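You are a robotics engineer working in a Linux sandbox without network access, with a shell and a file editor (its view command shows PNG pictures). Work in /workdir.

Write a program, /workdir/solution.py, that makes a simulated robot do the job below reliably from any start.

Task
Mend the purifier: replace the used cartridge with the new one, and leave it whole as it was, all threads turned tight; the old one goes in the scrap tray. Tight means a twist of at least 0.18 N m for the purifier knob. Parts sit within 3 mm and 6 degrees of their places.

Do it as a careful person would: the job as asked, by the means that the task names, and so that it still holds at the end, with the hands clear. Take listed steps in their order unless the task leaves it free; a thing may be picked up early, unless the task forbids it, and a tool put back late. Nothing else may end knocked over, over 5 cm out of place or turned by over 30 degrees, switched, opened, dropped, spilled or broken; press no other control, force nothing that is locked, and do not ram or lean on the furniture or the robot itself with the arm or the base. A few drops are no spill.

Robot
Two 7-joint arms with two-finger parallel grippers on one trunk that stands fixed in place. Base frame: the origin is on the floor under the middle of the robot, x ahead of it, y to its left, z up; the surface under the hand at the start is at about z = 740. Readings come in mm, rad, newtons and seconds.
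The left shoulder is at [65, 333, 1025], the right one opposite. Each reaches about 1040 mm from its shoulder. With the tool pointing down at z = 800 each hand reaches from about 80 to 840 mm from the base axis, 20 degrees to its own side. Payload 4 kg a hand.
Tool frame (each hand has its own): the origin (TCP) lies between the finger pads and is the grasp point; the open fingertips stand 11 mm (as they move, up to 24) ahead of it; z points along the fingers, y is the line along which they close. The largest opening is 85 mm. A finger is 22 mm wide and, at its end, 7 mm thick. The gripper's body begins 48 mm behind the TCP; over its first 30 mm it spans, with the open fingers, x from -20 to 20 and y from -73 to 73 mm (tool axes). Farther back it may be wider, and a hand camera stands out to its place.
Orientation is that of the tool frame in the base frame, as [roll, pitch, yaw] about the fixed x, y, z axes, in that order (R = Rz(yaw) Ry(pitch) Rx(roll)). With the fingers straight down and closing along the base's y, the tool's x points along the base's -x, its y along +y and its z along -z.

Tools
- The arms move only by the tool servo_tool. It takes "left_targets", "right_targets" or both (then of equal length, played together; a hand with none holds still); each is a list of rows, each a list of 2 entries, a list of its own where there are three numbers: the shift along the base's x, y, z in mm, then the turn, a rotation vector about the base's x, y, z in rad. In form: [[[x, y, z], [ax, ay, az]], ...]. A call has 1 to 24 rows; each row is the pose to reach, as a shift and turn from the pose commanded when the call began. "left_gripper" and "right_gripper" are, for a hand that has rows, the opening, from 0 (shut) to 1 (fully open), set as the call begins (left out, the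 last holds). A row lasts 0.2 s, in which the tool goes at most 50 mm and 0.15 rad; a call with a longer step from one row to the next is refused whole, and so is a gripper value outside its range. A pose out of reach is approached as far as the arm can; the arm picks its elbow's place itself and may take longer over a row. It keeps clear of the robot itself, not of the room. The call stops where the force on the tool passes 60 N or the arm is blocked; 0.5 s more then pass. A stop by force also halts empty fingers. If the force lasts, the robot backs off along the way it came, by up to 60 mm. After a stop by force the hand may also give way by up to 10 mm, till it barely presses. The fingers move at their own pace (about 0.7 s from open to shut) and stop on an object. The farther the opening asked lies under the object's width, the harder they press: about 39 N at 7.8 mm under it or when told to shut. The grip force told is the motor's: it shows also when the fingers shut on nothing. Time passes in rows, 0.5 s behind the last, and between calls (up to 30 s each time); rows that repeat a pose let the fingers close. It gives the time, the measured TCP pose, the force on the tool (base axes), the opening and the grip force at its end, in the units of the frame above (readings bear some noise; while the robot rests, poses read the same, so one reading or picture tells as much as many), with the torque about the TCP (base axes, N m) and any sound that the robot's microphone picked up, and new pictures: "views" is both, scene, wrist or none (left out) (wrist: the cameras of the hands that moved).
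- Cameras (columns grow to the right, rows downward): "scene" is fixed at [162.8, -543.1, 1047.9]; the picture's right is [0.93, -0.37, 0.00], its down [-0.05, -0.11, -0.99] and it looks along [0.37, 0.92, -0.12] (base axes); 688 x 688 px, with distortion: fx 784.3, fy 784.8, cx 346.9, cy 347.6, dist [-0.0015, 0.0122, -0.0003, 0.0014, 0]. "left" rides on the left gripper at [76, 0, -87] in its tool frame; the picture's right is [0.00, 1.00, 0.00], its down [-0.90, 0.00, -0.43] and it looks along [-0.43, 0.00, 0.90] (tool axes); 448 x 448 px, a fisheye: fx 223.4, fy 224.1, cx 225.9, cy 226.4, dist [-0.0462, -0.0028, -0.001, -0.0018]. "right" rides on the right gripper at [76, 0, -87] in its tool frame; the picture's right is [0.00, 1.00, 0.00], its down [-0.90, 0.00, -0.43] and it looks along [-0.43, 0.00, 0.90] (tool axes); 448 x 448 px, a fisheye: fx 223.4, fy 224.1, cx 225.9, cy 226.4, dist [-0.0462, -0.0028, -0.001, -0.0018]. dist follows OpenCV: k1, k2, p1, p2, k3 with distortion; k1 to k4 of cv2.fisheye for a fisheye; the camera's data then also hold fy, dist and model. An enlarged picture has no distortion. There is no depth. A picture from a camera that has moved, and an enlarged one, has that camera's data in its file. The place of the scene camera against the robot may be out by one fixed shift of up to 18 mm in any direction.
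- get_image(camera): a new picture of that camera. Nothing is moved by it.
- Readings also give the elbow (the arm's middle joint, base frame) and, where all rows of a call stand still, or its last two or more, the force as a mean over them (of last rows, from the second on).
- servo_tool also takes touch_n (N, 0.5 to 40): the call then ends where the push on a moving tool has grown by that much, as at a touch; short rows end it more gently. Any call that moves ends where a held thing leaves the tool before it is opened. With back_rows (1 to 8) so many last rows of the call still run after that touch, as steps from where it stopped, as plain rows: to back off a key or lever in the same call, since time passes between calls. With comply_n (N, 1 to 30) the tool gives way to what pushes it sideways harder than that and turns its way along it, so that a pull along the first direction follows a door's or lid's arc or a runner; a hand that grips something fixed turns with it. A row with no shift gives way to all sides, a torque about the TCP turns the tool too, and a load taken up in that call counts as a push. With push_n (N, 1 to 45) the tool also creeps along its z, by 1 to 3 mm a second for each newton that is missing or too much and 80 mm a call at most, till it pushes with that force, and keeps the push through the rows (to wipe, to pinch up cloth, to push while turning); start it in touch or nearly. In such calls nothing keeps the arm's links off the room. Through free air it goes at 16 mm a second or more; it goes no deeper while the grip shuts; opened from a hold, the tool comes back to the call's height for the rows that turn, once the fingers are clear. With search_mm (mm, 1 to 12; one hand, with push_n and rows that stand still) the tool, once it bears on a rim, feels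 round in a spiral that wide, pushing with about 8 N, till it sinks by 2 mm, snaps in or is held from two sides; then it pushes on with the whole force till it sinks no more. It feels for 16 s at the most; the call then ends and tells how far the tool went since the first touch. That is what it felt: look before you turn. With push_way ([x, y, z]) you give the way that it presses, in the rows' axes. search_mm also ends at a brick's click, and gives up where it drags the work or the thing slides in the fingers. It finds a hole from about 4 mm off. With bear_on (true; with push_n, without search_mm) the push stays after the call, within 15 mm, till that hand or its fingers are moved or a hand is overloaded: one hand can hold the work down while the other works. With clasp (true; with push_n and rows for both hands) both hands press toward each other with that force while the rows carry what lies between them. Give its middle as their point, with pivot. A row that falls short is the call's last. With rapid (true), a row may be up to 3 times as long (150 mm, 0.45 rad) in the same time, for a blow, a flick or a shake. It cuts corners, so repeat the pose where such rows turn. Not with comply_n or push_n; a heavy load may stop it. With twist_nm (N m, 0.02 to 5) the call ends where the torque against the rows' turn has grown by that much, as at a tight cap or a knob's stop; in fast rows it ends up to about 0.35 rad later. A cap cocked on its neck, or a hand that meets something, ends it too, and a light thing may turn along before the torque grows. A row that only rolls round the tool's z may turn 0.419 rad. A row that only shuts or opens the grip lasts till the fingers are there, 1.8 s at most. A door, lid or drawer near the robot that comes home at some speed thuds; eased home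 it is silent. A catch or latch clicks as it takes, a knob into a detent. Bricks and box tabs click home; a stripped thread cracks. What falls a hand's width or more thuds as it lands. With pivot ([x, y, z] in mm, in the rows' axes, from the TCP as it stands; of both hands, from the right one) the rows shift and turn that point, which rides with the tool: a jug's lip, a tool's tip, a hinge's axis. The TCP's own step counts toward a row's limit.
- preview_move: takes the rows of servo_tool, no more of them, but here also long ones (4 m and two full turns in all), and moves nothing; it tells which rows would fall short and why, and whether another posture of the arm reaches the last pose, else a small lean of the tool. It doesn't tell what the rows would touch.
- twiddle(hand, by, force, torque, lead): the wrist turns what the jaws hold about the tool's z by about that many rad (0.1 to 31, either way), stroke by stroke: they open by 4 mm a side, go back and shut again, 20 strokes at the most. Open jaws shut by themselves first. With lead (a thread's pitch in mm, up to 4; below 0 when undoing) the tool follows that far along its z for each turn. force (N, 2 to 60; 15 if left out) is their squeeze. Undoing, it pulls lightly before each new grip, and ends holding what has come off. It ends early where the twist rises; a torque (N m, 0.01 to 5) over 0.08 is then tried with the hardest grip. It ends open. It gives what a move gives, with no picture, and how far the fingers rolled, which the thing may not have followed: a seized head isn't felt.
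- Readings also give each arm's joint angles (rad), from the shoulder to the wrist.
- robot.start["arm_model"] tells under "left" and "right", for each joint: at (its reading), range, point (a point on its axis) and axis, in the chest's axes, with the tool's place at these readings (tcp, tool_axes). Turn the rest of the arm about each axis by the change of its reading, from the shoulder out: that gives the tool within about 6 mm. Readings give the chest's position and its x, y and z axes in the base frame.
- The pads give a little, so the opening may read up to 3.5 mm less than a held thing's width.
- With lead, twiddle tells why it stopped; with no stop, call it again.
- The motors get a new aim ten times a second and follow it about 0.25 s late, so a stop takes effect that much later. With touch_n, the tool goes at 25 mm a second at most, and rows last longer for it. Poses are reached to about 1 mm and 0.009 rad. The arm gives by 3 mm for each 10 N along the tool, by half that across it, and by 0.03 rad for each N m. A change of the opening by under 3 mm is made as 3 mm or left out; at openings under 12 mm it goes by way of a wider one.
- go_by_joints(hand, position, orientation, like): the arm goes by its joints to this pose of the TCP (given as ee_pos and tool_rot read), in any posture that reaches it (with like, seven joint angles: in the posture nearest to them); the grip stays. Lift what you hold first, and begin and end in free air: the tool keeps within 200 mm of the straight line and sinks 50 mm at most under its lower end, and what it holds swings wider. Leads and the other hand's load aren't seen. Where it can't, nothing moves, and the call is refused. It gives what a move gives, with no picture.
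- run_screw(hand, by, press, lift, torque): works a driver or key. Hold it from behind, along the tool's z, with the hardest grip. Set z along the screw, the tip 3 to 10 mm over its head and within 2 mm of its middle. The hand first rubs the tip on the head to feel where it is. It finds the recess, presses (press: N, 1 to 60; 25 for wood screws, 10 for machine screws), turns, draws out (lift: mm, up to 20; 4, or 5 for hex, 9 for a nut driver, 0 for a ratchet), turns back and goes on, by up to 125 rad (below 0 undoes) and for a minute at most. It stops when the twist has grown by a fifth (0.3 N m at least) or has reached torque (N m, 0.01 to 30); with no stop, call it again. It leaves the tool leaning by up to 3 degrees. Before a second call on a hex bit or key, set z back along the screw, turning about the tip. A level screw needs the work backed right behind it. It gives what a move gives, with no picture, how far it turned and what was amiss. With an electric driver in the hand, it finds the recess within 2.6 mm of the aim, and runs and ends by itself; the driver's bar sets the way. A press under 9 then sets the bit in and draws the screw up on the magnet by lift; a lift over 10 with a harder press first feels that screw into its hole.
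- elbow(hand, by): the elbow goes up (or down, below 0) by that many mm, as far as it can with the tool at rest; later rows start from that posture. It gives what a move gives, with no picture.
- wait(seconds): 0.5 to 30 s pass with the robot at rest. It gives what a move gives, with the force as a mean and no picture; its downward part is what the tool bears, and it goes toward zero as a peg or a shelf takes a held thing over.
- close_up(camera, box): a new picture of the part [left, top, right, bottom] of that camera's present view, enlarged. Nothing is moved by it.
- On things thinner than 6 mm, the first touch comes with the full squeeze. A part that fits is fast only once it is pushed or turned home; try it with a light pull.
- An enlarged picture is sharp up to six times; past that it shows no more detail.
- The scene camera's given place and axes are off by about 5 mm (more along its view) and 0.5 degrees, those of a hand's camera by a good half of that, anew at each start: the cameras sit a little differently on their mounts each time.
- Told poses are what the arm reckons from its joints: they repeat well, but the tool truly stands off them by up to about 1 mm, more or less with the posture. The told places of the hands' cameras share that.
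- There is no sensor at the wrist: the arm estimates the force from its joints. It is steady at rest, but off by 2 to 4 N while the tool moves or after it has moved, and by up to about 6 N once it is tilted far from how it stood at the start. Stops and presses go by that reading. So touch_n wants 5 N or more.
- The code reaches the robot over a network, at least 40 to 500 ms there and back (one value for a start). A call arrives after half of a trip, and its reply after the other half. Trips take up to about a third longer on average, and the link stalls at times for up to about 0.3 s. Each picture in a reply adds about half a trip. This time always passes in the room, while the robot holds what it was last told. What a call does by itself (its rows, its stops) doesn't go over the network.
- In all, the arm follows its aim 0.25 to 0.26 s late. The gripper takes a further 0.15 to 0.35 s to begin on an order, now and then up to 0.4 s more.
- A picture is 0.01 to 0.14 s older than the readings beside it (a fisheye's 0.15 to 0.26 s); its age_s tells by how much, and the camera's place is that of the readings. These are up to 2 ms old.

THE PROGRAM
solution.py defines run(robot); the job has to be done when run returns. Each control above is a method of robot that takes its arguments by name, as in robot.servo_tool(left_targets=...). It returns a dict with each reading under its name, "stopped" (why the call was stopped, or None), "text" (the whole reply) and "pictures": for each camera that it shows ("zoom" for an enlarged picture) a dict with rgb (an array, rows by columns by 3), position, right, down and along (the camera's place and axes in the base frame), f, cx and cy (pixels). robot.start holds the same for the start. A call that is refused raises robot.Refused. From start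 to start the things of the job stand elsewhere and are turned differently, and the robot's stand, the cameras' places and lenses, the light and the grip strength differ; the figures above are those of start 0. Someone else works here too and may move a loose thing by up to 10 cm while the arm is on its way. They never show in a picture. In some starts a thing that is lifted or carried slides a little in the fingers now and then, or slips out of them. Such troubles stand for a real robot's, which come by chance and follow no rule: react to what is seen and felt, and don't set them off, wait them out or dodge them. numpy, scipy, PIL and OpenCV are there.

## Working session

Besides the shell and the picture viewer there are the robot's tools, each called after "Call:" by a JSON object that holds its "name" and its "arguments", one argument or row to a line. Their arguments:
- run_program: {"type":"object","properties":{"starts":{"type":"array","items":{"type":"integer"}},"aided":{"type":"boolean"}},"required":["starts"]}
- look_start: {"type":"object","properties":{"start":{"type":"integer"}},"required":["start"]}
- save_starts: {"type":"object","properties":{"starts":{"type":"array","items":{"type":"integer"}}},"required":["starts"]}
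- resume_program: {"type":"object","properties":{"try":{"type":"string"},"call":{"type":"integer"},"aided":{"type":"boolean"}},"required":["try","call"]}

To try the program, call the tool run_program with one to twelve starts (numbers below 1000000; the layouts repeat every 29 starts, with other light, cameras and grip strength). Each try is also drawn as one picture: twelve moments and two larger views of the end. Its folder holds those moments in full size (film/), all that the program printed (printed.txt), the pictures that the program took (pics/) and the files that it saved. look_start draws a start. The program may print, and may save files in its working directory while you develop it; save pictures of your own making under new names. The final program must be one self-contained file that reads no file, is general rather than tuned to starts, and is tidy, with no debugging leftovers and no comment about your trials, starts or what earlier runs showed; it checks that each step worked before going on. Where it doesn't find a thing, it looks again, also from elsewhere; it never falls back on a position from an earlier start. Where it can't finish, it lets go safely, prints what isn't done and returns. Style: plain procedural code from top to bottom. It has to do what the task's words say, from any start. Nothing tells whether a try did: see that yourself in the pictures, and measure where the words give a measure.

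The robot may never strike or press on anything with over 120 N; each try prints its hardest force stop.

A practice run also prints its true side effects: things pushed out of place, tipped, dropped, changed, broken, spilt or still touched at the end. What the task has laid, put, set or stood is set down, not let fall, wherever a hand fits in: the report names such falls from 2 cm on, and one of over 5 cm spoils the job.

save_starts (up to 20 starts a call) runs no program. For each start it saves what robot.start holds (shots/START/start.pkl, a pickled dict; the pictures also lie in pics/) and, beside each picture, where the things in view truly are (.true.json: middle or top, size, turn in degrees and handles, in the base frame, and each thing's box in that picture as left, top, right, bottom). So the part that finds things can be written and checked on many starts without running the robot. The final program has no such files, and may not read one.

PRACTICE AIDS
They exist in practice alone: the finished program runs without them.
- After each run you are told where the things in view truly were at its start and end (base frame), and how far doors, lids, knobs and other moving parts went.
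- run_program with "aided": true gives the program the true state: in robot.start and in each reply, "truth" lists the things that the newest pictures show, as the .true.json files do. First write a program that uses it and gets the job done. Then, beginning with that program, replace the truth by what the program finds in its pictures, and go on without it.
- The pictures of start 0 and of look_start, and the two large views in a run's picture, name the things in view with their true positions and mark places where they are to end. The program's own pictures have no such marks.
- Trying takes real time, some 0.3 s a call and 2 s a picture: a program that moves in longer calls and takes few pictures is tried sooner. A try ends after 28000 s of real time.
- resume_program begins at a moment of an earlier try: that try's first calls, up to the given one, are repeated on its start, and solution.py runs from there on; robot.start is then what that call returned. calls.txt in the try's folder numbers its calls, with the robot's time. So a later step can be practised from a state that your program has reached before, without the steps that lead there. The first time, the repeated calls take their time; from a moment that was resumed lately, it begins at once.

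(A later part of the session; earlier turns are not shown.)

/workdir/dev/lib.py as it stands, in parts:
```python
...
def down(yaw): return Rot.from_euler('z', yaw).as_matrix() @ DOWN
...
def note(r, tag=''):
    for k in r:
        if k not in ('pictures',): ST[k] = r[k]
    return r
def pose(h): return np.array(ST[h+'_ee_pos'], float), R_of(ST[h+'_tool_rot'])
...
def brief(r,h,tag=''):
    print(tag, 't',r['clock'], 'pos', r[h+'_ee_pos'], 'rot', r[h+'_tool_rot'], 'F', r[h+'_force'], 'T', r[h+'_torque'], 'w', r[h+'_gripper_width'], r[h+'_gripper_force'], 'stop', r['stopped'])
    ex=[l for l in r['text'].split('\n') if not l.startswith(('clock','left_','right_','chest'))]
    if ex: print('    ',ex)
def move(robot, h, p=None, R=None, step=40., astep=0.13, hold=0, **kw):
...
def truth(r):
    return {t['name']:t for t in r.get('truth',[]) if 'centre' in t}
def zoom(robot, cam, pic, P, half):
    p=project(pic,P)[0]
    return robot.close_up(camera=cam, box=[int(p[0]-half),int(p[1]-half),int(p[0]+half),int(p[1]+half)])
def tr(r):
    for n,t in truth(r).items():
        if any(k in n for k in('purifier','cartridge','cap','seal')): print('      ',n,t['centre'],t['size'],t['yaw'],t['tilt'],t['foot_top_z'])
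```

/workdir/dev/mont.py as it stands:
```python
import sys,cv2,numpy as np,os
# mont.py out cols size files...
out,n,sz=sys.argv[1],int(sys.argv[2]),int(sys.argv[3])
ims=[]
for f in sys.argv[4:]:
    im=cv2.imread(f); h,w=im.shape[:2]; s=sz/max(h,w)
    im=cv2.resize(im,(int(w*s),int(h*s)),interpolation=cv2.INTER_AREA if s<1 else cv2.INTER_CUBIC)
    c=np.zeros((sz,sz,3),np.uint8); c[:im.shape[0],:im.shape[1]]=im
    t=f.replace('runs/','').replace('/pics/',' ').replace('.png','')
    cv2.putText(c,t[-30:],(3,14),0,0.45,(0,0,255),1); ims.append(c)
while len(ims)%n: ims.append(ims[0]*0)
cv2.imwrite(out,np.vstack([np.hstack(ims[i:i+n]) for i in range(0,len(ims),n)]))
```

View /workdir/dev/a.png

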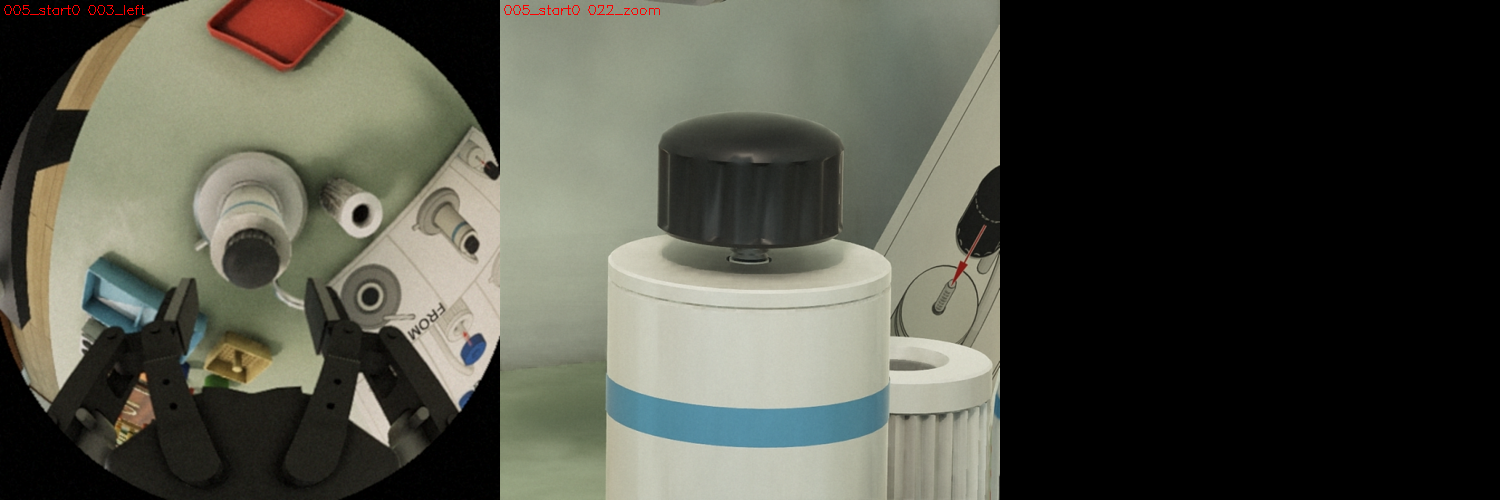

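```bash
cd /workdir; cat > dev/e3.py <<'E'
import pickle
def run(robot):
    note(robot.start); 
    r=note(robot.wait(seconds=0.5)); brief(r,'left')
    S=robot.get_image(camera='scene')['pictures']['scene']
    k=np.array([555,152,880.])
    r=move(robot,'left',[k[0],k[1],895],down(-1.0),step=10,hold=2); brief(r,'left')
    for i in range(5):
        r=note(robot.twiddle(hand='left',by=-6.28,lead=-1.25,force=20)); brief(r,'left')
        g=robot.get_image(camera='left'); tr(g)
        if r['left_gripper_force']>3: break
    r=move(robot,'left',pose('left')[0]+[0,0,40],step=10,views='wrist',hold=2); brief(r,'left'); tr(r)
    zoom(robot,'scene',S,k,50)
E
cat dev/lib.py dev/e3.py > solution.py
```

```text
(no output)
```

Call:
{"name": "resume_program", "arguments": {
  "try": "runs/005_start0",
  "call": 14,
  "aided": true
}}

```text
start 0: the program ran to its end; ended at 267 s after 9 calls; force stops 0; side effects: wp knob is still touched; picture: runs/006_start0/film.png
truly, at the start (base frame, mm): purifier foot middle [564.0, 137.0, 808.0], turned -122.0 degrees; new cartridge middle [634.0, 221.0, 780.0], turned -121.0 degrees; purifier housing middle [555.0, 152.0, 813.0], turned -122.0 degrees; purifier knob middle [555.0, 152.0, 876.0], turned -122.0 degrees; scrap tray top [451.0, 372.0, 744.0], turned -92.0 degrees; water basin middle [497.0, -65.0, 760.0], turned -90.0 degrees; scrap tray middle [451.0, 372.0, 755.0], turned -92.0 degrees; water pump middle [447.0, -195.0, 766.0], turned -90.0 degrees; battery cover middle [542.0, -195.0, 755.0], turned -90.0 degrees; battery middle [607.0, -160.0, 765.0], turned -90.0 degrees; battery middle [607.0, -230.0, 765.0], turned -90.0 degrees; noodle strainer middle [669.0, -65.0, 761.0],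 turned -90.0 degrees
truly, at the end (base frame, mm): purifier foot middle [564.0, 137.0, 808.0], turned -122.0 degrees; new cartridge middle [634.0, 221.0, 780.0], turned -121.0 degrees; purifier housing middle [555.0, 152.0, 813.0], turned -122.0 degrees; purifier knob middle [555.0, 152.0, 928.0], turned 113.0 degrees; scrap tray top [451.0, 372.0, 744.0], turned -92.0 degrees; water basin middle [497.0, -65.0, 760.0], turned -90.0 degrees; leaflet middle [824.0, 260.0, 873.0], turned -100.0 degrees; noodle strainer middle [669.0, -65.0, 761.0], turned -90.0 degrees; scrap tray middle [451.0, 372.0, 755.0], turned -92.0 degrees; water pump middle [447.0, -195.0, 766.0], turned -90.0 degrees; battery middle [607.0, -160.0, 765.0], turned -90.0 degrees; battery cover middle [542.0, -195.0, 755.0], turned -90.0 degrees; dipping cup middle [682.0, -168.0, 762.0], turned -90.0 degrees; battery middle [607.0, -230.0, 765.0], turned -90.0 degrees; pump spout middle [678.0, -237.0, 753.0], turned 80.0 degrees
 t 203.2 pos [555.5, 152.8, 900.0] rot [-3.122, -0.003, 2.131] F [0.2, 0.7, -0.8] T [0.03, -0.04, 0.04] w 54.3 0.0 stop None
 t 204.7 pos [554.6, 151.8, 895.4] rot [3.14, 0.0, 2.147] F [-1.1, 0.7, 1.6] T [0.04, -0.15, 0.11] w 54.3 0.0 stop None
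     ["left joints allow a turn about the tool's z of: [6.283, -1.396]"]
 t 242.9 pos [554.8, 152.7, 897.2] rot [3.131, -0.002, 2.142] F [0.3, 0.6, 0.0] T [0.08, 0.05, 0.12] w 54.3 0.1 stop None
     ['fingers rolled: -6.283', 'strokes: 3']
       purifier foot [564.0, 137.0, 808.0] [146.0, 161.0, 135.0] -122.0 0 [740.0, 875.0]
       new cartridge [634.0, 221.0, 780.0] [44.0, 44.0, 80.0] -121.0 0 [740.0, 820.0]
       purifier housing [555.0, 152.0, 813.0] [58.0, 58.0, 102.0] -122.0 0 [762.0, 864.0]
       purifier knob [555.0, 152.0, 883.0] [37.0, 37.0, 24.0] -127.0 0 [871.0, 895.0]
 t 264.4 pos [555.1, 152.8, 902.3] rot [3.136, 0.007, -3.088] F [-0.6, 1.2, 1.5] T [0.04, -0.06, 0.07] w 36.5 38.5 stop it has come off its thread and is still held
     ['fingers rolled: -4.189', 'strokes: 2', 'stopped: it has come off its thread and is still held']
       purifier foot [564.0, 137.0, 808.0] [146.0, 161.0, 135.0] -122.0 0 [740.0, 875.0]
       new cartridge [634.0, 221.0, 780.0] [44.0, 44.0, 80.0] -121.0 0 [740.0, 820.0]
       purifier housing [555.0, 152.0, 813.0] [58.0, 58.0, 102.0] -122.0 0 [762.0, 864.0]
       purifier knob [555.0, 152.0, 888.0] [37.0, 37.0, 24.0] 113.0 1 [876.0, 901.0]
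 t 266.4 pos [555.4, 152.5, 942.4] rot [3.136, 0.007, -3.088] F [-0.5, 1.0, -0.9] T [-0.02, -0.05, -0.02] w 36.5 39.1 stop None
     ["left joints allow a turn about the tool's z of: [6.283, -0.175]"]
       purifier foot [564.0, 137.0, 808.0] [146.0, 161.0, 135.0] -122.0 0 [740.0, 875.0]
       new cartridge [634.0, 221.0, 780.0] [44.0, 44.0, 80.0] -121.0 0 [740.0, 820.0]
       purifier housing [555.0, 152.0, 813.0] [58.0, 58.0, 102.0] -122.0 0 [762.0, 864.0]
       purifier knob [555.0, 152.0, 928.0] [37.0, 37.0, 24.0] 113.0 1 [916.0, 941.0]
```

```bash
cd /workdir; d=$(ls -d runs/* | tail -1); echo $d; grep -v '^       \(new\|purifier f\|purifier h\)' $d/printed.txt | cut -c1-250 | head -30
```

```text
runs/006_start0
 t 203.2 pos [555.5, 152.8, 900.0] rot [-3.122, -0.003, 2.131] F [0.2, 0.7, -0.8] T [0.03, -0.04, 0.04] w 54.3 0.0 stop None
 t 204.7 pos [554.6, 151.8, 895.4] rot [3.14, 0.0, 2.147] F [-1.1, 0.7, 1.6] T [0.04, -0.15, 0.11] w 54.3 0.0 stop None
     ["left joints allow a turn about the tool's z of: [6.283, -1.396]"]
 t 242.9 pos [554.8, 152.7, 897.2] rot [3.131, -0.002, 2.142] F [0.3, 0.6, 0.0] T [0.08, 0.05, 0.12] w 54.3 0.1 stop None
     ['fingers rolled: -6.283', 'strokes: 3']
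       purifier knob [555.0, 152.0, 883.0] [37.0, 37.0, 24.0] -127.0 0 [871.0, 895.0]
 t 264.4 pos [555.1, 152.8, 902.3] rot [3.136, 0.007, -3.088] F [-0.6, 1.2, 1.5] T [0.04, -0.06, 0.07] w 36.5 38.5 stop it has come off its thread and is still held
     ['fingers rolled: -4.189', 'strokes: 2', 'stopped: it has come off its thread and is still held']
       purifier knob [555.0, 152.0, 888.0] [37.0, 37.0, 24.0] 113.0 1 [876.0, 901.0]
 t 266.4 pos [555.4, 152.5, 942.4] rot [3.136, 0.007, -3.088] F [-0.5, 1.0, -0.9] T [-0.02, -0.05, -0.02] w 36.5 39.1 stop None
     ["left joints allow a turn about the tool's z of: [6.283, -0.175]"]
       purifier knob [555.0, 152.0, 928.0] [37.0, 37.0, 24.0] 113.0 1 [916.0, 941.0]
```

```bash
cd /workdir; cat runs/006_start0/calls.txt | tail -4; cat > dev/e4.py <<'E'
H='left'
def tr(r):
    for n,t in truth(r).items():
        if any(k in n for k in('purifier','cartridge','cap','seal')): print('      ',n,t['centre'],t['size'],t['yaw'],t['tilt'],t['foot_top_z'])
def place(robot,xy,z,R,op):
    p=pose(H)[0]
    move(robot,H,[xy[0],xy[1],p[2]],R)
    r=move(robot,H,[xy[0],xy[1],z+10],R,hold=1); brief(r,H,'above')
    r=move(robot,H,[xy[0],xy[1],z-6],R,step=2,touch_n=6); brief(r,H,'touch')
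    r=move(robot,H,grip=op,hold=3); brief(r,H,'open')
    r=move(robot,H,pose(H)[0]+[0,0,50],hold=1,views='wrist'); tr(r)
    zoom(robot,H,r['pictures'][H],[xy[0],xy[1],z],60)
    move(robot,H,[xy[0],xy[1],960])
def pick(robot,xy,top,z,R,op,up):
    move(robot,H,[xy[0],xy[1],960],R,grip=op)
    r=move(robot,H,[xy[0],xy[1],max(top+45,915)],R,hold=2,views='wrist'); tr(r)
    zoom(robot,H,r['pictures'][H],[xy[0],xy[1],top],50)
    r=move(robot,H,[xy[0],xy[1],z],R,step=15,hold=1); brief(r,H,'at')
    r=move(robot,H,grip=0,hold=3); brief(r,H,'shut')
    r=move(robot,H,[xy[0],xy[1],z+8],R,step=3,hold=2); brief(r,H,'tug')
    r=move(robot,H,[xy[0],xy[1],up],R,step=15,hold=2,views='wrist'); brief(r,H,'lifted'); tr(r)
    zoom(robot,H,r['pictures'][H],pose(H)[0],70)
def run(robot):
    note(robot.start)
    S=robot.get_image(camera='scene')['pictures']['scene']
    k=np.array([555,152,880.]); R=down(-0.56)
    place(robot,[420,60],766,R,0.65)
    zoom(robot,'scene',S,k-[0,0,15],40)
    pick(robot,k,864,860,R,0.95,990)
    r=zoom(robot,'scene',S,[555,152,820],75)
    place(robot,[560,330],838,down(0),0.95)
    g=robot.get_image(camera='scene'); tr(g)
    r=move(robot,H,[555,152,930],R,hold=2,views='wrist'); tr(r)
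    zoom(robot,H,r['pictures'][H],[555,152,850],50)
E
cat dev/lib.py dev/e4.py > solution.py
```

```text
20 264.4 s twiddle
21 264.5 s get_image
22 266.4 s servo_tool
23 266.7 s close_up
```

Call:
{"name": "resume_program", "arguments": {
  "try": "runs/006_start0",
  "call": 22,
  "aided": true
}}

```text
start 0: the program ran to its end; ended at 302 s after 28 calls; force stops 0; side effects: none; picture: runs/007_start0/film.png
truly, at the start (base frame, mm): purifier foot middle [564.0, 137.0, 808.0], turned -122.0 degrees; new cartridge middle [634.0, 221.0, 780.0], turned -121.0 degrees; purifier housing middle [555.0, 152.0, 813.0], turned -122.0 degrees; purifier knob middle [555.0, 152.0, 876.0], turned -122.0 degrees; scrap tray top [451.0, 372.0, 744.0], turned -92.0 degrees; water basin middle [497.0, -65.0, 760.0], turned -90.0 degrees; scrap tray middle [451.0, 372.0, 755.0], turned -92.0 degrees; water pump middle [447.0, -195.0, 766.0], turned -90.0 degrees; battery cover middle [542.0, -195.0, 755.0], turned -90.0 degrees; battery middle [607.0, -160.0, 765.0], turned -90.0 degrees; battery middle [607.0, -230.0, 765.0], turned -90.0 degrees; noodle strainer middle [669.0, -65.0, 761.0], turned -90.0 degrees
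truly, at the end (base frame, mm): purifier foot middle [564.0, 137.0, 808.0], turned -122.0 degrees; new cartridge middle [634.0, 221.0, 780.0], turned -121.0 degrees; seal ring middle [555.0, 152.0, 850.0], turned -122.0 degrees; purifier housing middle [560.0, 329.0, 791.0], turned -96.0 degrees; purifier knob middle [420.0, 59.0, 752.0], turned 78.0 degrees; used cartridge middle [555.0, 152.0, 802.0], turned -122.0 degrees; scrap tray top [451.0, 372.0, 744.0], turned -92.0 degrees; water basin middle [497.0, -65.0, 760.0], turned -90.0 degrees; leaflet middle [824.0, 260.0, 873.0], turned -100.0 degrees; noodle strainer middle [669.0, -65.0, 761.0], turned -90.0 degrees; scrap tray middle [451.0, 372.0, 755.0], turned -92.0 degrees; water pump middle [447.0, -195.0, 766.0], turned -90.0 degrees; battery middle [607.0, -160.0, 765.0], turned -90.0 degrees; battery cover middle [542.0, -195.0, 755.0], turned -90.0 degrees; dipping cup middle [682.0, -168.0, 762.0], turned -90.0 degrees; battery middle [607.0, -230.0, 765.0], turned -90.0 degrees
 0 [762.0, 842.0]
above t 292.9 pos [560.8, 330.6, 847.7] rot [3.138, -0.002, -3.136] F [-1.0, 0.7, -0.1] T [-0.03, -0.15, 0.04] w 57.8 37.1 stop None
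     ["left joints allow a turn about the tool's z of: [6.283, -0.698]"]
touch t 295.1 pos [560.5, 329.4, 838.9] rot [-3.138, -0.004, 3.136] F [-2.2, 1.5, 1.3] T [-0.08, -0.31, 0.02] w 57.8 37.4 stop stopped in row 8 (left hand): the force on the tool changed by as much as was asked; the commanded pose now lies on the row's line, as far along as the tool got
     ["left joints allow a turn about the tool's z of: [6.283, -0.698]", "stopped in row 8 (left hand): the force on the tool changed by as much as was asked; the commanded pose now lies on the row's line, as far along as the tool got"]
open t 296.9 pos [560.5, 329.4, 839.0] rot [-3.138, -0.004, 3.136] F [-2.0, 1.4, 1.1] T [-0.11, -0.31, 0.02] w 80.9 0.1 stop None
     ["left joints allow a turn about the tool's z of: [6.283, -0.698]"]
       purifier foot [564.0, 137.0, 808.0] [146.0, 161.0, 135.0] -122.0 0 [740.0, 875.0]
       new cartridge [634.0, 221.0, 780.0] [44.0, 44.0, 80.0] -121.0 0 [740.0, 820.0]
       seal ring [555.0, 152.0, 850.0] [38.0, 38.0, 16.0] -122.0 0 [842.0, 858.0]
       purifier housing [560.0, 329.0, 791.0] [58.0, 58.0, 102.0] -96.0 0 [740.0, 842.0]
       purifier knob [420.0, 59.0, 752.0] [37.0, 37.0, 24.0] 78.0 0 [740.0, 764.0]
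       used cartridge [555.0, 152.0, 802.0] [44.0, 44.0, 80.0] -122.0 0 [762.0, 842.0]
       purifier foot [564.0, 137.0, 808.0] [146.0, 161.0, 135.0] -122.0 0 [740.0, 875.0]
       new cartridge [634.0, 221.0, 780.0] [44.0, 44.0, 80.0] -121.0 0 [740.0, 820.0]
       seal ring [555.0, 152.0, 850.0] [38.0, 38.0, 16.0] -122.0 0 [842.0, 858.0]
       purifier housing [560.0, 329.0, 791.0] [58.0, 58.0, 102.0] -96.0 0 [740.0, 842.0]
       purifier knob [420.0, 59.0, 752.0] [37.0, 37.0, 24.0] 78.0 0 [740.0, 764.0]
       used cartridge [555.0, 152.0, 802.0] [44.0, 44.0, 80.0] -122.0 0 [762.0, 842.0]
       purifier foot [564.0, 137.0, 808.0] [146.0, 161.0, 135.0] -122.0 0 [740.0, 875.0]
       new cartridge [634.0, 221.0, 780.0] [44.0, 44.0, 80.0] -121.0 0 [740.0, 820.0]
       seal ring [555.0, 152.0, 850.0] [38.0, 38.0, 16.0] -122.0 0 [842.0, 858.0]
       purifier housing [560.0, 329.0, 791.0] [58.0, 58.0, 102.0] -96.0 0 [740.0, 842.0]
       purifier knob [420.0, 59.0, 752.0] [37.0, 37.0, 24.0] 78.0 0 [740.0, 764.0]
       used cartridge [555.0, 152.0, 802.0] [44.0, 44.0, 80.0] -122.0 0 [762.0, 842.0]
```

```bash
cd /workdir; d=runs/007_start0; grep -v '^       \|allow' $d/printed.txt | cut -c1-150 | head -30; python3 dev/mont.py dev/a.png 4 480 $(ls $d/pics/*zoom*.png) $(ls $d/pics/*left*.png | tail -1)
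```

```text
above t 270.2 pos [420.5, 59.6, 775.7] rot [-3.14, 0.0, 2.585] F [-0.6, 1.0, -0.2] T [-0.05, -0.07, 0.08] w 36.5 38.1 stop None
touch t 272.4 pos [420.2, 59.5, 766.4] rot [3.141, -0.002, 2.585] F [-1.8, 1.3, 2.5] T [-0.06, -0.24, 0.09] w 36.5 38.8 stop stopped in row 7 (left ha
open t 274.4 pos [420.3, 59.4, 766.4] rot [3.141, 0.0, 2.585] F [-1.6, 1.3, 1.9] T [-0.06, -0.25, 0.1] w 55.1 0.1 stop None
at t 282.6 pos [554.6, 152.6, 860.2] rot [3.136, 0.0, 2.583] F [-0.3, 0.5, 1.4] T [0.1, -0.09, 0.14] w 81.3 0.0 stop None
shut t 284.6 pos [554.9, 151.6, 860.5] rot [-3.14, 0.002, 2.581] F [-0.5, 0.5, 0.6] T [0.08, -0.09, 0.1] w 58.1 39.0 stop None
tug t 286.3 pos [555.0, 152.7, 867.3] rot [-3.14, 0.002, 2.581] F [0.0, 0.9, -1.4] T [0.1, 0.07, 0.09] w 58.1 38.5 stop None
lifted t 289.2 pos [555.2, 151.8, 990.8] rot [-3.14, 0.002, 2.583] F [-0.8, 1.3, -1.8] T [-0.14, -0.08, -0.02] w 58.1 38.8 stop None
above t 292.9 pos [560.8, 330.6, 847.7] rot [3.138, -0.002, -3.136] F [-1.0, 0.7, -0.1] T [-0.03, -0.15, 0.04] w 57.8 37.1 stop None
touch t 295.1 pos [560.5, 329.4, 838.9] rot [-3.138, -0.004, 3.136] F [-2.2, 1.5, 1.3] T [-0.08, -0.31, 0.02] w 57.8 37.4 stop stopped in row 8 (left 
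open t 296.9 pos [560.5, 329.4, 839.0] rot [-3.138, -0.004, 3.136] F [-2.0, 1.4, 1.1] T [-0.11, -0.31, 0.02] w 80.9 0.1 stop None
```

View /workdir/dev/a.png

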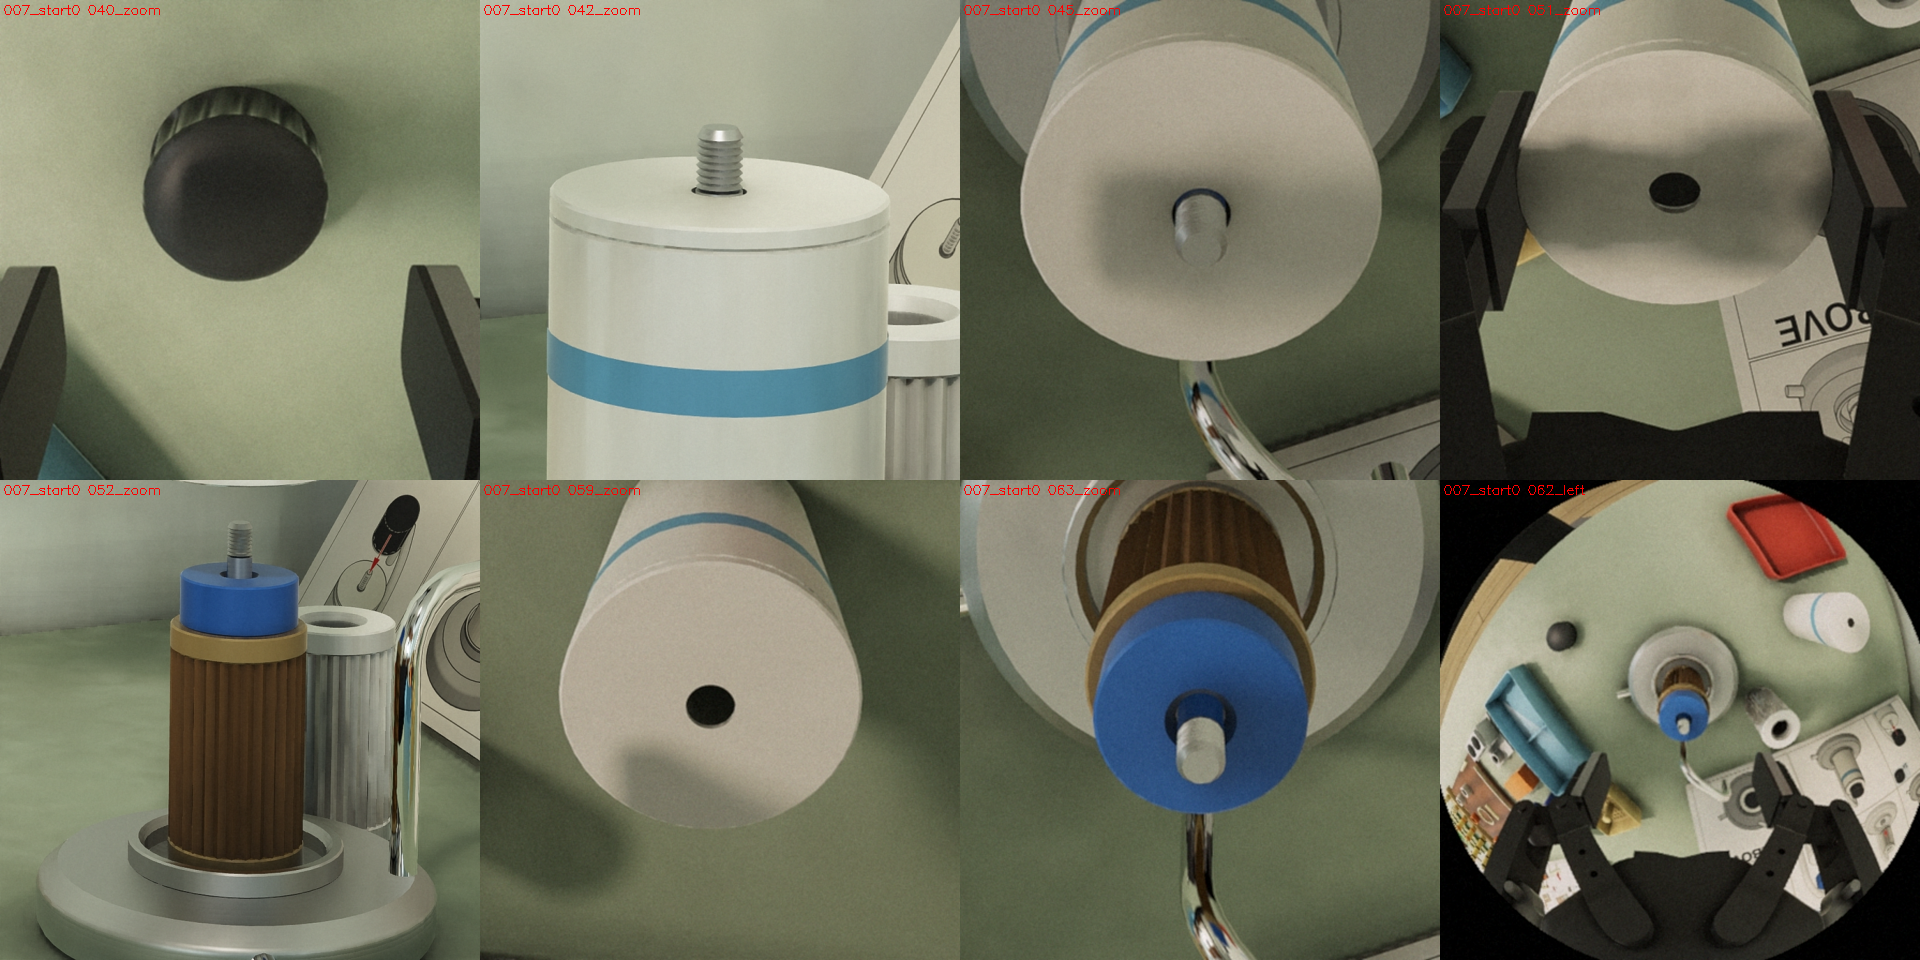

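```bash
cd /workdir; tail -1 runs/007_start0/calls.txt; python3 - <<'E'
s=open('dev/e4.py').read()
s=s[:s.index('def run(')]
s=s.replace("""        if any(k in n for k in('purifier','cartridge','cap','seal')): print('      ',n,t['centre'],t['size'],t['yaw'],t['tilt'],t['foot_top_z'])""","""        if any(k in n for k in('purifier','cartridge','cap','seal')): print('   ',n.split()[0][:4],n.split()[1][:4],t['centre'],t['tilt'],end=';')
    print()""")
s+='''
def insert(robot,k,z,R,op,above,push=0):
    move(robot,H,[k[0],k[1],pose(H)[0][2]],R)
    r=move(robot,H,[k[0],k[1],z+above],R,hold=2); brief(r,H,'above')
    r=move(robot,H,[k[0],k[1],z-5],R,step=5,touch_n=6); brief(r,H,'touch')
    if push:
        r=move(robot,H,hold=3,push_n=push); brief(r,H,'push')
    r=move(robot,H,grip=op,hold=3); brief(r,H,'open')
    r=move(robot,H,[k[0],k[1],930],hold=1,views='wrist'); tr(r)
    zoom(robot,H,r['pictures'][H],[k[0],k[1],z],50)
def run(robot):
    note(robot.wait(seconds=0.5))
    S=robot.get_image(camera='scene')['pictures']['scene']
    k=np.array([555,152,880.]); R=down(-0.56)
    pick(robot,k,858,867,R,0.7,960)
    place(robot,[420,180],765,R,0.7)
    pick(robot,k,842,840,R,0.8,975)
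    r=zoom(robot,'scene',S,[555,152,820],75)
    r=move(robot,H,[555+30,152+20,975],R,hold=2,views='wrist')
    place(robot,[451,372],822,down(0),0.8)
    r=move(robot,H,[555,152,930],R,hold=2,views='wrist')
    zoom(robot,H,r['pictures'][H],[555,152,820],60)
    pick(robot,[634,221],820,818,down(0.5),0.8,975)
    insert(robot,k,840,R,0.8,120,15)
    pick(robot,[420,180],756,765,R,0.7,960)
    insert(robot,k,867,R,0.7,40,15)
    pick(robot,[560,329.3],842,838,down(0),0.95,990)
    insert(robot,k,860,R,0.95,120,15)
    pick(robot,[420,59.3],764,766,R,0.7,960)
    move(robot,H,[k[0],k[1],960],R)
    r=move(robot,H,[k[0],k[1],910],R,hold=2); brief(r,H,'above')
    r=move(robot,H,[k[0],k[1],885],R,step=2,touch_n=6,views='wrist'); brief(r,H,'touch'); tr(r)
    r=zoom(robot,'scene',S,[555,152,875],40)
'''
open('dev/e5.py','w').write(s)
E
cat dev/lib.py dev/e5.py > solution.py
```

```text
50 301.9 s close_up
```

Call:
{"name": "resume_program", "arguments": {
  "try": "runs/007_start0",
  "call": 50,
  "aided": true
}}

```text
start 0: the program ran to its end; ended at 449 s after 94 calls; force stops 0; side effects: wp knob is still touched; picture: runs/008_start0/film.png
truly, at the start (base frame, mm): purifier foot middle [564.0, 137.0, 808.0], turned -122.0 degrees; new cartridge middle [634.0, 221.0, 780.0], turned -121.0 degrees; purifier housing middle [555.0, 152.0, 813.0], turned -122.0 degrees; purifier knob middle [555.0, 152.0, 876.0], turned -122.0 degrees; scrap tray top [451.0, 372.0, 744.0], turned -92.0 degrees; water basin middle [497.0, -65.0, 760.0], turned -90.0 degrees; scrap tray middle [451.0, 372.0, 755.0], turned -92.0 degrees; water pump middle [447.0, -195.0, 766.0], turned -90.0 degrees; battery cover middle [542.0, -195.0, 755.0],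 turned -90.0 degrees; battery middle [607.0, -160.0, 765.0], turned -90.0 degrees; battery middle [607.0, -230.0, 765.0], turned -90.0 degrees; noodle strainer middle [669.0, -65.0, 761.0], turned -90.0 degrees
truly, at the end (base frame, mm): purifier foot middle [564.0, 138.0, 808.0], turned -122.0 degrees; new cartridge middle [643.0, 204.0, 780.0], turned -121.0 degrees; purifier housing middle [555.0, 153.0, 813.0], turned -128.0 degrees; purifier knob middle [555.0, 153.0, 883.0], turned 77.0 degrees; used cartridge middle [451.0, 371.0, 784.0], turned -90.0 degrees; scrap tray top [451.0, 372.0, 744.0], turned -92.0 degrees; water basin middle [497.0, -65.0, 760.0], turned -90.0 degrees; noodle strainer middle [669.0, -65.0, 761.0], turned -90.0 degrees; scrap tray middle [451.0, 372.0, 755.0], turned -92.0 degrees; leaflet middle [824.0, 260.0, 873.0], turned -100.0 degrees; battery middle [607.0, -160.0, 765.0], turned -90.0 degrees; water pump middle [447.0, -195.0, 766.0], turned -90.0 degrees; dipping cup middle [682.0, -168.0, 762.0], turned -90.0 degrees; battery cover middle [542.0, -195.0, 755.0], turned -90.0 degrees; battery middle [607.0, -230.0, 765.0], turned -90.0 degrees; pump spout middle [678.0, -237.0, 753.0], turned 80.0 degrees
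  ["left joints allow a turn about the tool's z of: [6.283, -1.047]"]
    puri foot [564.0, 138.0, 808.0] 0;    new cart [643.0, 204.0, 780.0] 0;    seal ring [555.0, 153.0, 780.0] 0;    puri hous [555.0, 152.0, 813.0] 0;    puri knob [420.0, 59.0, 752.0] 0;    used cart [451.0, 371.0, 784.0] 0;
    puri foot [564.0, 138.0, 808.0] 0;    new cart [643.0, 204.0, 780.0] 0;    seal ring [555.0, 153.0, 780.0] 0;    puri hous [555.0, 152.0, 813.0] 0;    puri knob [420.0, 59.0, 752.0] 0;    used cart [451.0, 371.0, 784.0] 0;
at t 435.6 pos [420.3, 59.1, 766.0] rot [-3.138, -0.003, 2.58] F [0.3, 1.1, 0.6] T [0.0, 0.09, -0.03] w 59.7 0.1 stop None
     ["left joints allow a turn about the tool's z of: [6.283, -0.873]"]
shut t 437.6 pos [420.5, 59.1, 766.1] rot [-3.14, -0.003, 2.58] F [0.2, 1.1, 0.6] T [-0.01, 0.08, -0.03] w 36.5 38.2 stop None
     ["left joints allow a turn about the tool's z of: [6.283, -0.873]"]
tug t 439.3 pos [419.8, 59.1, 774.1] rot [3.142, 0.006, 2.579] F [-1.0, 0.2, -1.4] T [0.17, -0.13, -0.08] w 36.5 38.9 stop None
     ["left joints allow a turn about the tool's z of: [6.283, -0.873]"]
lifted t 442.9 pos [419.9, 59.4, 960.2] rot [-3.14, 0.0, 2.59] F [-0.8, 1.9, -0.7] T [-0.04, -0.07, 0.08] w 36.5 38.7 stop None
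     ["left joints allow a turn about the tool's z of: [6.283, -0.873]"]
    puri foot [564.0, 138.0, 808.0] 0;    new cart [643.0, 204.0, 780.0] 0;    seal ring [555.0, 153.0, 780.0] 0;    puri hous [555.0, 152.0, 813.0] 0;    puri knob [419.0, 59.0, 946.0] 0;    used cart [451.0, 371.0, 784.0] 0;
above t 446.3 pos [554.9, 151.9, 910.8] rot [3.14, 0.004, 2.581] F [-1.0, 1.5, 0.4] T [0.0, -0.19, 0.0] w 36.5 38.8 stop None
     ["left joints allow a turn about the tool's z of: [6.283, -1.047]"]
touch t 448.7 pos [556.0, 153.0, 897.0] rot [-3.142, 0.003, 2.583] F [-0.1, 2.9, 0.5] T [-0.14, -0.17, 0.03] w 36.1 38.5 stop stopped in row 9 (left hand): the force on the tool changed by as much as was asked; the commanded pose now lies on the row's line, as far along as the tool got
     ["left joints allow a turn about the tool's z of: [6.283, -1.047]", "stopped in row 9 (left hand): the force on the tool changed by as much as was asked; the commanded pose now lies on the row's line, as far along as the tool got"]
    puri foot [564.0, 138.0, 808.0] 0;    new cart [643.0, 204.0, 780.0] 0;    seal ring [555.0, 152.0, 780.0] 0;    puri hous [555.0, 153.0, 813.0] 0;    puri knob [555.0, 153.0, 883.0] 0;    used cart [451.0, 371.0, 784.0] 0;
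```

```bash
cd /workdir; d=runs/008_start0; grep -v 'allow' $d/printed.txt | sed 's/rot \[[^]]*\]//; s/T \[[^]]*\]//; s/puri foot[^;]*;//; s/puri knob[^;]*;//; s/puri hous[^;]*;//' | cut -c1-150 | head -48; python3 dev/mont.py dev/a.png 5 380 $(ls $d/pics/*zoom*.png| head -10)
```

```text
        new cart [634.0, 221.0, 780.0] 0;    seal ring [555.0, 152.0, 850.0] 0;            used cart [555.0, 152.0, 802.0] 0;
at t 308.1 pos [555.4, 152.3, 867.2]  F [-0.7, 1.2, 2.0]  w 60.0 0.0 stop None
shut t 310.2 pos [555.1, 152.3, 867.5]  F [-1.2, 0.6, -0.3]  w 38.0 38.3 stop None
tug t 311.8 pos [555.7, 152.0, 875.2]  F [-0.8, 2.6, -0.8]  w 38.0 38.7 stop None
lifted t 314.1 pos [554.4, 152.0, 959.9]  F [-0.3, 1.8, -0.7]  w 38.0 38.1 stop None
        new cart [634.0, 221.0, 780.0] 0;    seal ring [554.0, 152.0, 943.0] 0;            used cart [555.0, 152.0, 802.0] 0;
above t 317.6 pos [419.7, 180.2, 775.1]  F [-0.7, 1.8, 1.1]  w 38.0 38.5 stop None
touch t 319.6 pos [419.7, 179.6, 765.9]  F [-0.2, 1.7, 2.0]  w 38.0 38.6 stop stopped in row 7 (left hand): the force on the tool changed by as much a
open t 321.6 pos [419.8, 179.6, 765.9]  F [0.0, 1.7, 1.6]  w 59.7 0.1 stop None
        new cart [634.0, 221.0, 780.0] 0;    seal ring [419.0, 179.0, 748.0] 0;            used cart [555.0, 152.0, 802.0] 0;
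        new cart [634.0, 221.0, 780.0] 0;    seal ring [419.0, 179.0, 748.0] 0;            used cart [555.0, 152.0, 802.0] 0;
at t 329.7 pos [555.3, 151.8, 840.1]  F [-1.0, 1.0, 1.4]  w 67.6 0.1 stop None
shut t 332.1 pos [555.4, 152.0, 840.3]  F [-0.8, 1.4, 1.6]  w 44.1 39.0 stop None
tug t 333.8 pos [554.7, 152.3, 848.0]  F [-0.5, 1.1, -1.2]  w 44.1 38.0 stop None
lifted t 336.6 pos [555.2, 151.4, 974.8]  F [-0.7, 1.6, -1.7]  w 44.1 38.5 stop None
        new cart [634.0, 221.0, 780.0] 0;    seal ring [419.0, 179.0, 748.0] 0;            used cart [554.0, 152.0, 937.0] 0;
above t 342.3 pos [450.2, 372.1, 832.3]  F [-0.2, 0.6, -0.1]  w 44.1 38.4 stop None
touch t 344.5 pos [451.1, 372.0, 822.9]  F [-1.4, 1.0, 2.2]  w 44.1 38.0 stop stopped in row 8 (left hand): the force on the tool changed by as much a
open t 346.6 pos [451.1, 372.0, 822.9]  F [-1.1, 1.0, 1.9]  w 68.0 0.1 stop None
        new cart [634.0, 221.0, 780.0] 0;    seal ring [419.0, 179.0, 748.0] 0;            used cart [451.0, 371.0, 784.0] 0;
        new cart [634.0, 221.0, 780.0] 0;    seal ring [419.0, 179.0, 748.0] 0;            used cart [451.0, 371.0, 784.0] 0;
at t 358.5 pos [632.7, 218.7, 838.6]  F [-0.3, 1.5, 0.5]  w 68.0 0.2 stop None
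shut t 360.9 pos [632.6, 219.5, 842.3]  F [-0.9, 1.8, 5.5]  w 0.0 28.8 stop None
tug t 362.7 pos [632.8, 219.3, 842.2]  F [-7.4, 3.1, 26.7]  w 0.0 28.6 stop None
lifted t 363.8 pos [631.3, 217.8, 846.1]  F [-0.5, 1.9, -1.5]  w 0.0 31.4 stop stopped in row 3 (left hand): the held thing left the tool; the command
        new cart [643.0, 204.0, 780.0] 0;    seal ring [419.0, 179.0, 748.0] 0;            used cart [451.0, 371.0, 784.0] 0;
above t 368.2 pos [550.9, 150.6, 954.5]  F [-0.8, 0.9, -1.5]  w 0.0 31.2 stop None
touch t 371.5 pos [552.4, 150.2, 897.7]  F [0.5, 2.2, 1.7]  w 0.0 31.5 stop stopped in row 13 (left hand): the force on the tool changed by as much as
push t 372.9 pos [552.4, 150.3, 897.6]  F [-2.7, 2.4, 15.4]  w 0.0 31.5 stop None
open t 376.0 pos [552.4, 150.2, 897.9]  F [-0.1, 1.3, 0.7]  w 67.6 0.1 stop None
        new cart [643.0, 204.0, 780.0] 0;    seal ring [419.0, 179.0, 748.0] 0;            used cart [451.0, 371.0, 784.0] 0;
        new cart [643.0, 204.0, 780.0] 0;    seal ring [419.0, 179.0, 748.0] 0;            used cart [451.0, 371.0, 784.0] 0;
at t 383.6 pos [420.0, 179.6, 765.0]  F [-0.7, 1.2, 1.8]  w 59.7 0.0 stop None
shut t 385.4 pos [420.1, 179.4, 765.2]  F [-0.7, 1.2, 1.8]  w 38.0 38.4 stop None
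tug t 387.0 pos [420.3, 179.4, 772.8]  F [-0.5, 1.2, -1.9]  w 38.0 38.6 stop None
lifted t 390.7 pos [419.6, 181.0, 960.3]  F [0.2, 0.8, -1.8]  w 38.0 38.7 stop None
        new cart [643.0, 204.0, 780.0] 0;    seal ring [418.0, 181.0, 943.0] 0;            used cart [451.0, 371.0, 784.0] 0;
above t 393.8 pos [554.7, 152.7, 907.2]  F [-1.2, 1.5, 1.6]  w 38.0 38.4 stop None
touch t 396.4 pos [556.1, 152.5, 862.8]  F [1.4, 4.7, 2.4]  w 38.0 37.9 stop None
push t 397.9 pos [556.2, 152.4, 849.5]  F [2.5, 3.1, 2.1]  w 38.0 37.8 stop None
open t 399.7 pos [554.9, 151.2, 849.2]  F [-0.5, 0.7, 0.2]  w 59.7 0.0 stop None
        new cart [643.0, 204.0, 780.0] 0;    seal ring [555.0, 153.0, 780.0] 0;            used cart [451.0, 371.0, 784.0] 0;
        new cart [643.0, 204.0, 780.0] 0;    seal ring [555.0, 153.0, 780.0] 0;            used cart [451.0, 371.0, 784.0] 0;
at t 406.8 pos [560.0, 329.3, 837.3]  F [-0.9, 1.2, 0.9]  w 80.9 0.0 stop None
shut t 408.9 pos [560.0, 329.2, 837.6]  F [-0.4, 0.7, 0.5]  w 57.8 37.6 stop None
tug t 410.5 pos [560.1, 328.7, 846.0]  F [-0.2, 2.1, -1.3]  w 57.8 38.8 stop None
lifted t 413.6 pos [560.0, 329.7, 990.3]  F [0.5, 0.5, -2.2]  w 57.8 38.8 stop None
        new cart [643.0, 204.0, 780.0] 0;    seal ring [555.0, 153.0, 780.0] 0;            used cart [451.0, 371.0, 784.0] 0;
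```

View /workdir/dev/a.png

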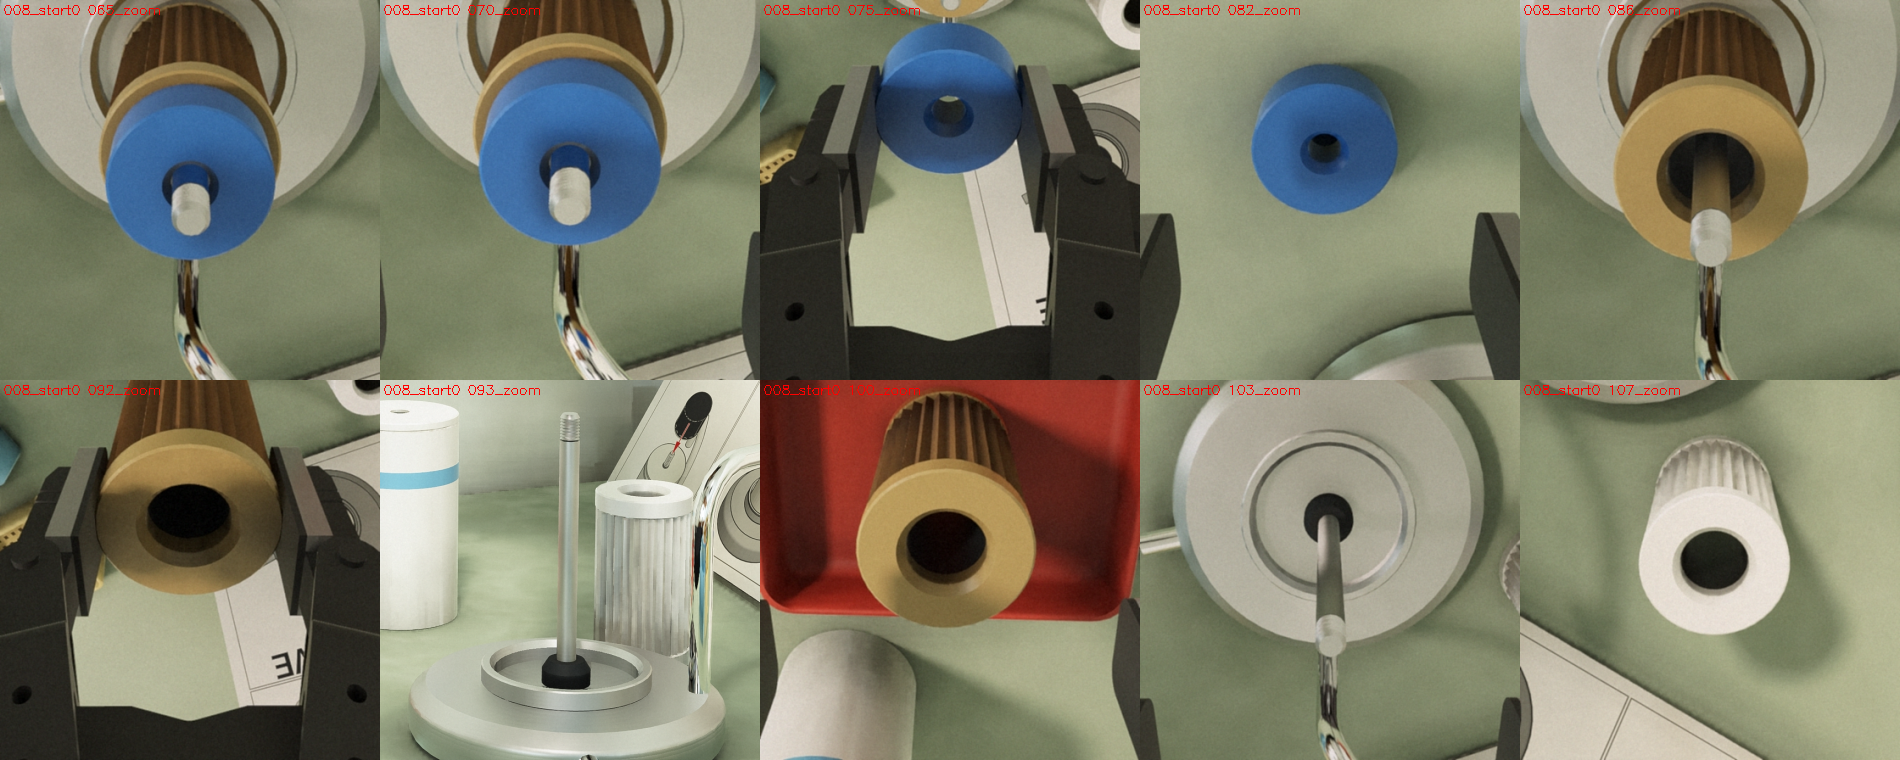

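```bash
cd /workdir; d=runs/008_start0; grep -A7 'at t 358.5' $d/printed.txt | cut -c1-700; grep -n ' 35[0-9]\.\| 36[0-4]\.' $d/calls.txt; ls $d/film; ls $d/pics | grep png | tr '\n' ' '
```

```text
at t 358.5 pos [632.7, 218.7, 838.6] rot [3.142, -0.002, -2.657] F [-0.3, 1.5, 0.5] T [-0.04, -0.08, 0.1] w 68.0 0.2 stop None
     ['left hand out of reach, approached as far as the arm can: row 8 (row 8: joint 7 at its end (1 is at the shoulder); short by 7.0 mm and 0.017 rad)', "left joints allow a turn about the tool's z of: [6.109, 0.0]"]
shut t 360.9 pos [632.6, 219.5, 842.3] rot [-3.141, 0.003, -2.654] F [-0.9, 1.8, 5.5] T [0.12, 0.02, 0.02] w 0.0 28.8 stop None
     ["left joints allow a turn about the tool's z of: [6.109, 0.0]"]
tug t 362.7 pos [632.8, 219.3, 842.2] rot [-3.141, 0.003, -2.654] F [-7.4, 3.1, 26.7] T [-0.02, 0.01, -0.04] w 0.0 28.6 stop None
     ['left hand out of reach, approached as far as the arm can: row 6 (row 6: joint 7 at its end (1 is at the shoulder); short by 3.0 mm and 0.017 rad)', "left joints allow a turn about the tool's z of: [6.109, 0.0]"]
lifted t 363.8 pos [631.3, 217.8, 846.1] rot [3.134, -0.005, -2.661] F [-0.5, 1.9, -1.5] T [-0.1, -0.12, -0.01] w 0.0 31.4 stop stopped in row 3 (left hand): the held thing left the tool; the commanded pose is now the measured one
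     ['left hand out of reach, approached as far as the arm can: row 2 (row 2: joint 7 at its end (1 is at the shoulder); short by 8.0 mm and 0.017 rad)', "left joints allow a turn about the tool's z of: [6.109, 0.0]", 'stopped in row 3 (left hand): the held thing left the tool; the commanded pose is now the measured one']
85:85 351.8 s servo_tool
86:86 351.9 s close_up
87:87 355.1 s servo_tool
88:88 356.0 s servo_tool
89:89 356.2 s close_up
90:90 358.5 s servo_tool
91:91 360.9 s servo_tool
92:92 362.7 s servo_tool
93:93 363.8 s servo_tool
94:94 364.0 s close_up
00_265s.png
01_279s.png
02_295s.png
03_303s.png
04_320s.png
05_337s.png
06_355s.png
07_376s.png
08_396s.png
09_422s.png
10_445s.png
11_449s.png
065_zoom.png 067_scene.png 069_left.png 070_zoom.png 074_left.png 075_zoom.png 081_left.png 082_zoom.png 085_left.png 086_zoom.png 090_left.png 092_zoom.png 093_zoom.png 094_left.png 099_left.png 100_zoom.png 102_left.png 103_zoom.png 106_left.png 107_zoom.png 111_left.png 112_zoom.png 119_left.png 120_zoom.png 122_left.png 123_zoom.png 127_left.png 128_zoom.png 135_left.png 136_zoom.png 138_left.png 139_zoom.png 143_left.png 144_zoom.png 152_left.png 153_zoom.png 155_left.png 156_zoom.png 160_left.png 161_zoom.png 165_left.png 166_zoom.png 
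```

```bash
cd /workdir; tail -3 runs/008_start0/calls.txt; cat > dev/e6.py <<'E'
H='left'
def b(r,tag):
    ex=[l[:110] for l in r['text'].split('\n') if not l.startswith(('clock','left_','right_','chest','left joints allow'))]
    print(tag,r['clock'],r[H+'_ee_pos'],'F',r[H+'_force'],'T',r[H+'_torque'],'w',r[H+'_gripper_width'],r[H+'_gripper_force'],'j7',r[H+'_joint angles'][6],ex)
def tk(robot):
    T=truth(robot.get_image(camera='left'))
    print('     ',[(n[9:],T[n]['centre'],T[n]['yaw'],T[n]['tilt']) for n in ('purifier knob','purifier foot')])
def roll(robot,by,dz=0,step=0.41,**kw):
    n=int(np.ceil(abs(by)/step))
    return note(robot.servo_tool(left_targets=[[[0,0,dz*(i+1)/n],[0,0,-by*(i+1)/n]] for i in range(n)],**kw))
def still(robot,n=1,**kw):
    return note(robot.servo_tool(left_targets=[[[0,0,0],[0,0,0]]]*n,**kw))
def run(robot):
    r=note(robot.wait(seconds=0.5)); b(r,'start')
    by=2.7-r[H+'_joint angles'][6]
    r=roll(robot,by,push_n=5); b(r,'first'); tk(robot)
    for i in range(3):
        r=still(robot,left_gripper=0.58); b(r,'open')
        r=roll(robot,-5.4); b(r,'back')
        r=still(robot,left_gripper=0.36); b(r,'shut')
        r=roll(robot,5.4,dz=-1.07,twist_nm=0.15); b(r,'turn'); tk(robot)
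    r=still(robot,left_gripper=0.58); b(r,'open')
    r=roll(robot,-2.7); b(r,'back')
    r=note(robot.twiddle(hand=H,by=31,lead=1.25,torque=0.3,force=20)); b(r,'twiddle'); tk(robot)
E
cat dev/lib.py dev/e6.py > solution.py
```

```text
142 446.3 s servo_tool
143 448.7 s servo_tool
144 448.9 s close_up
```

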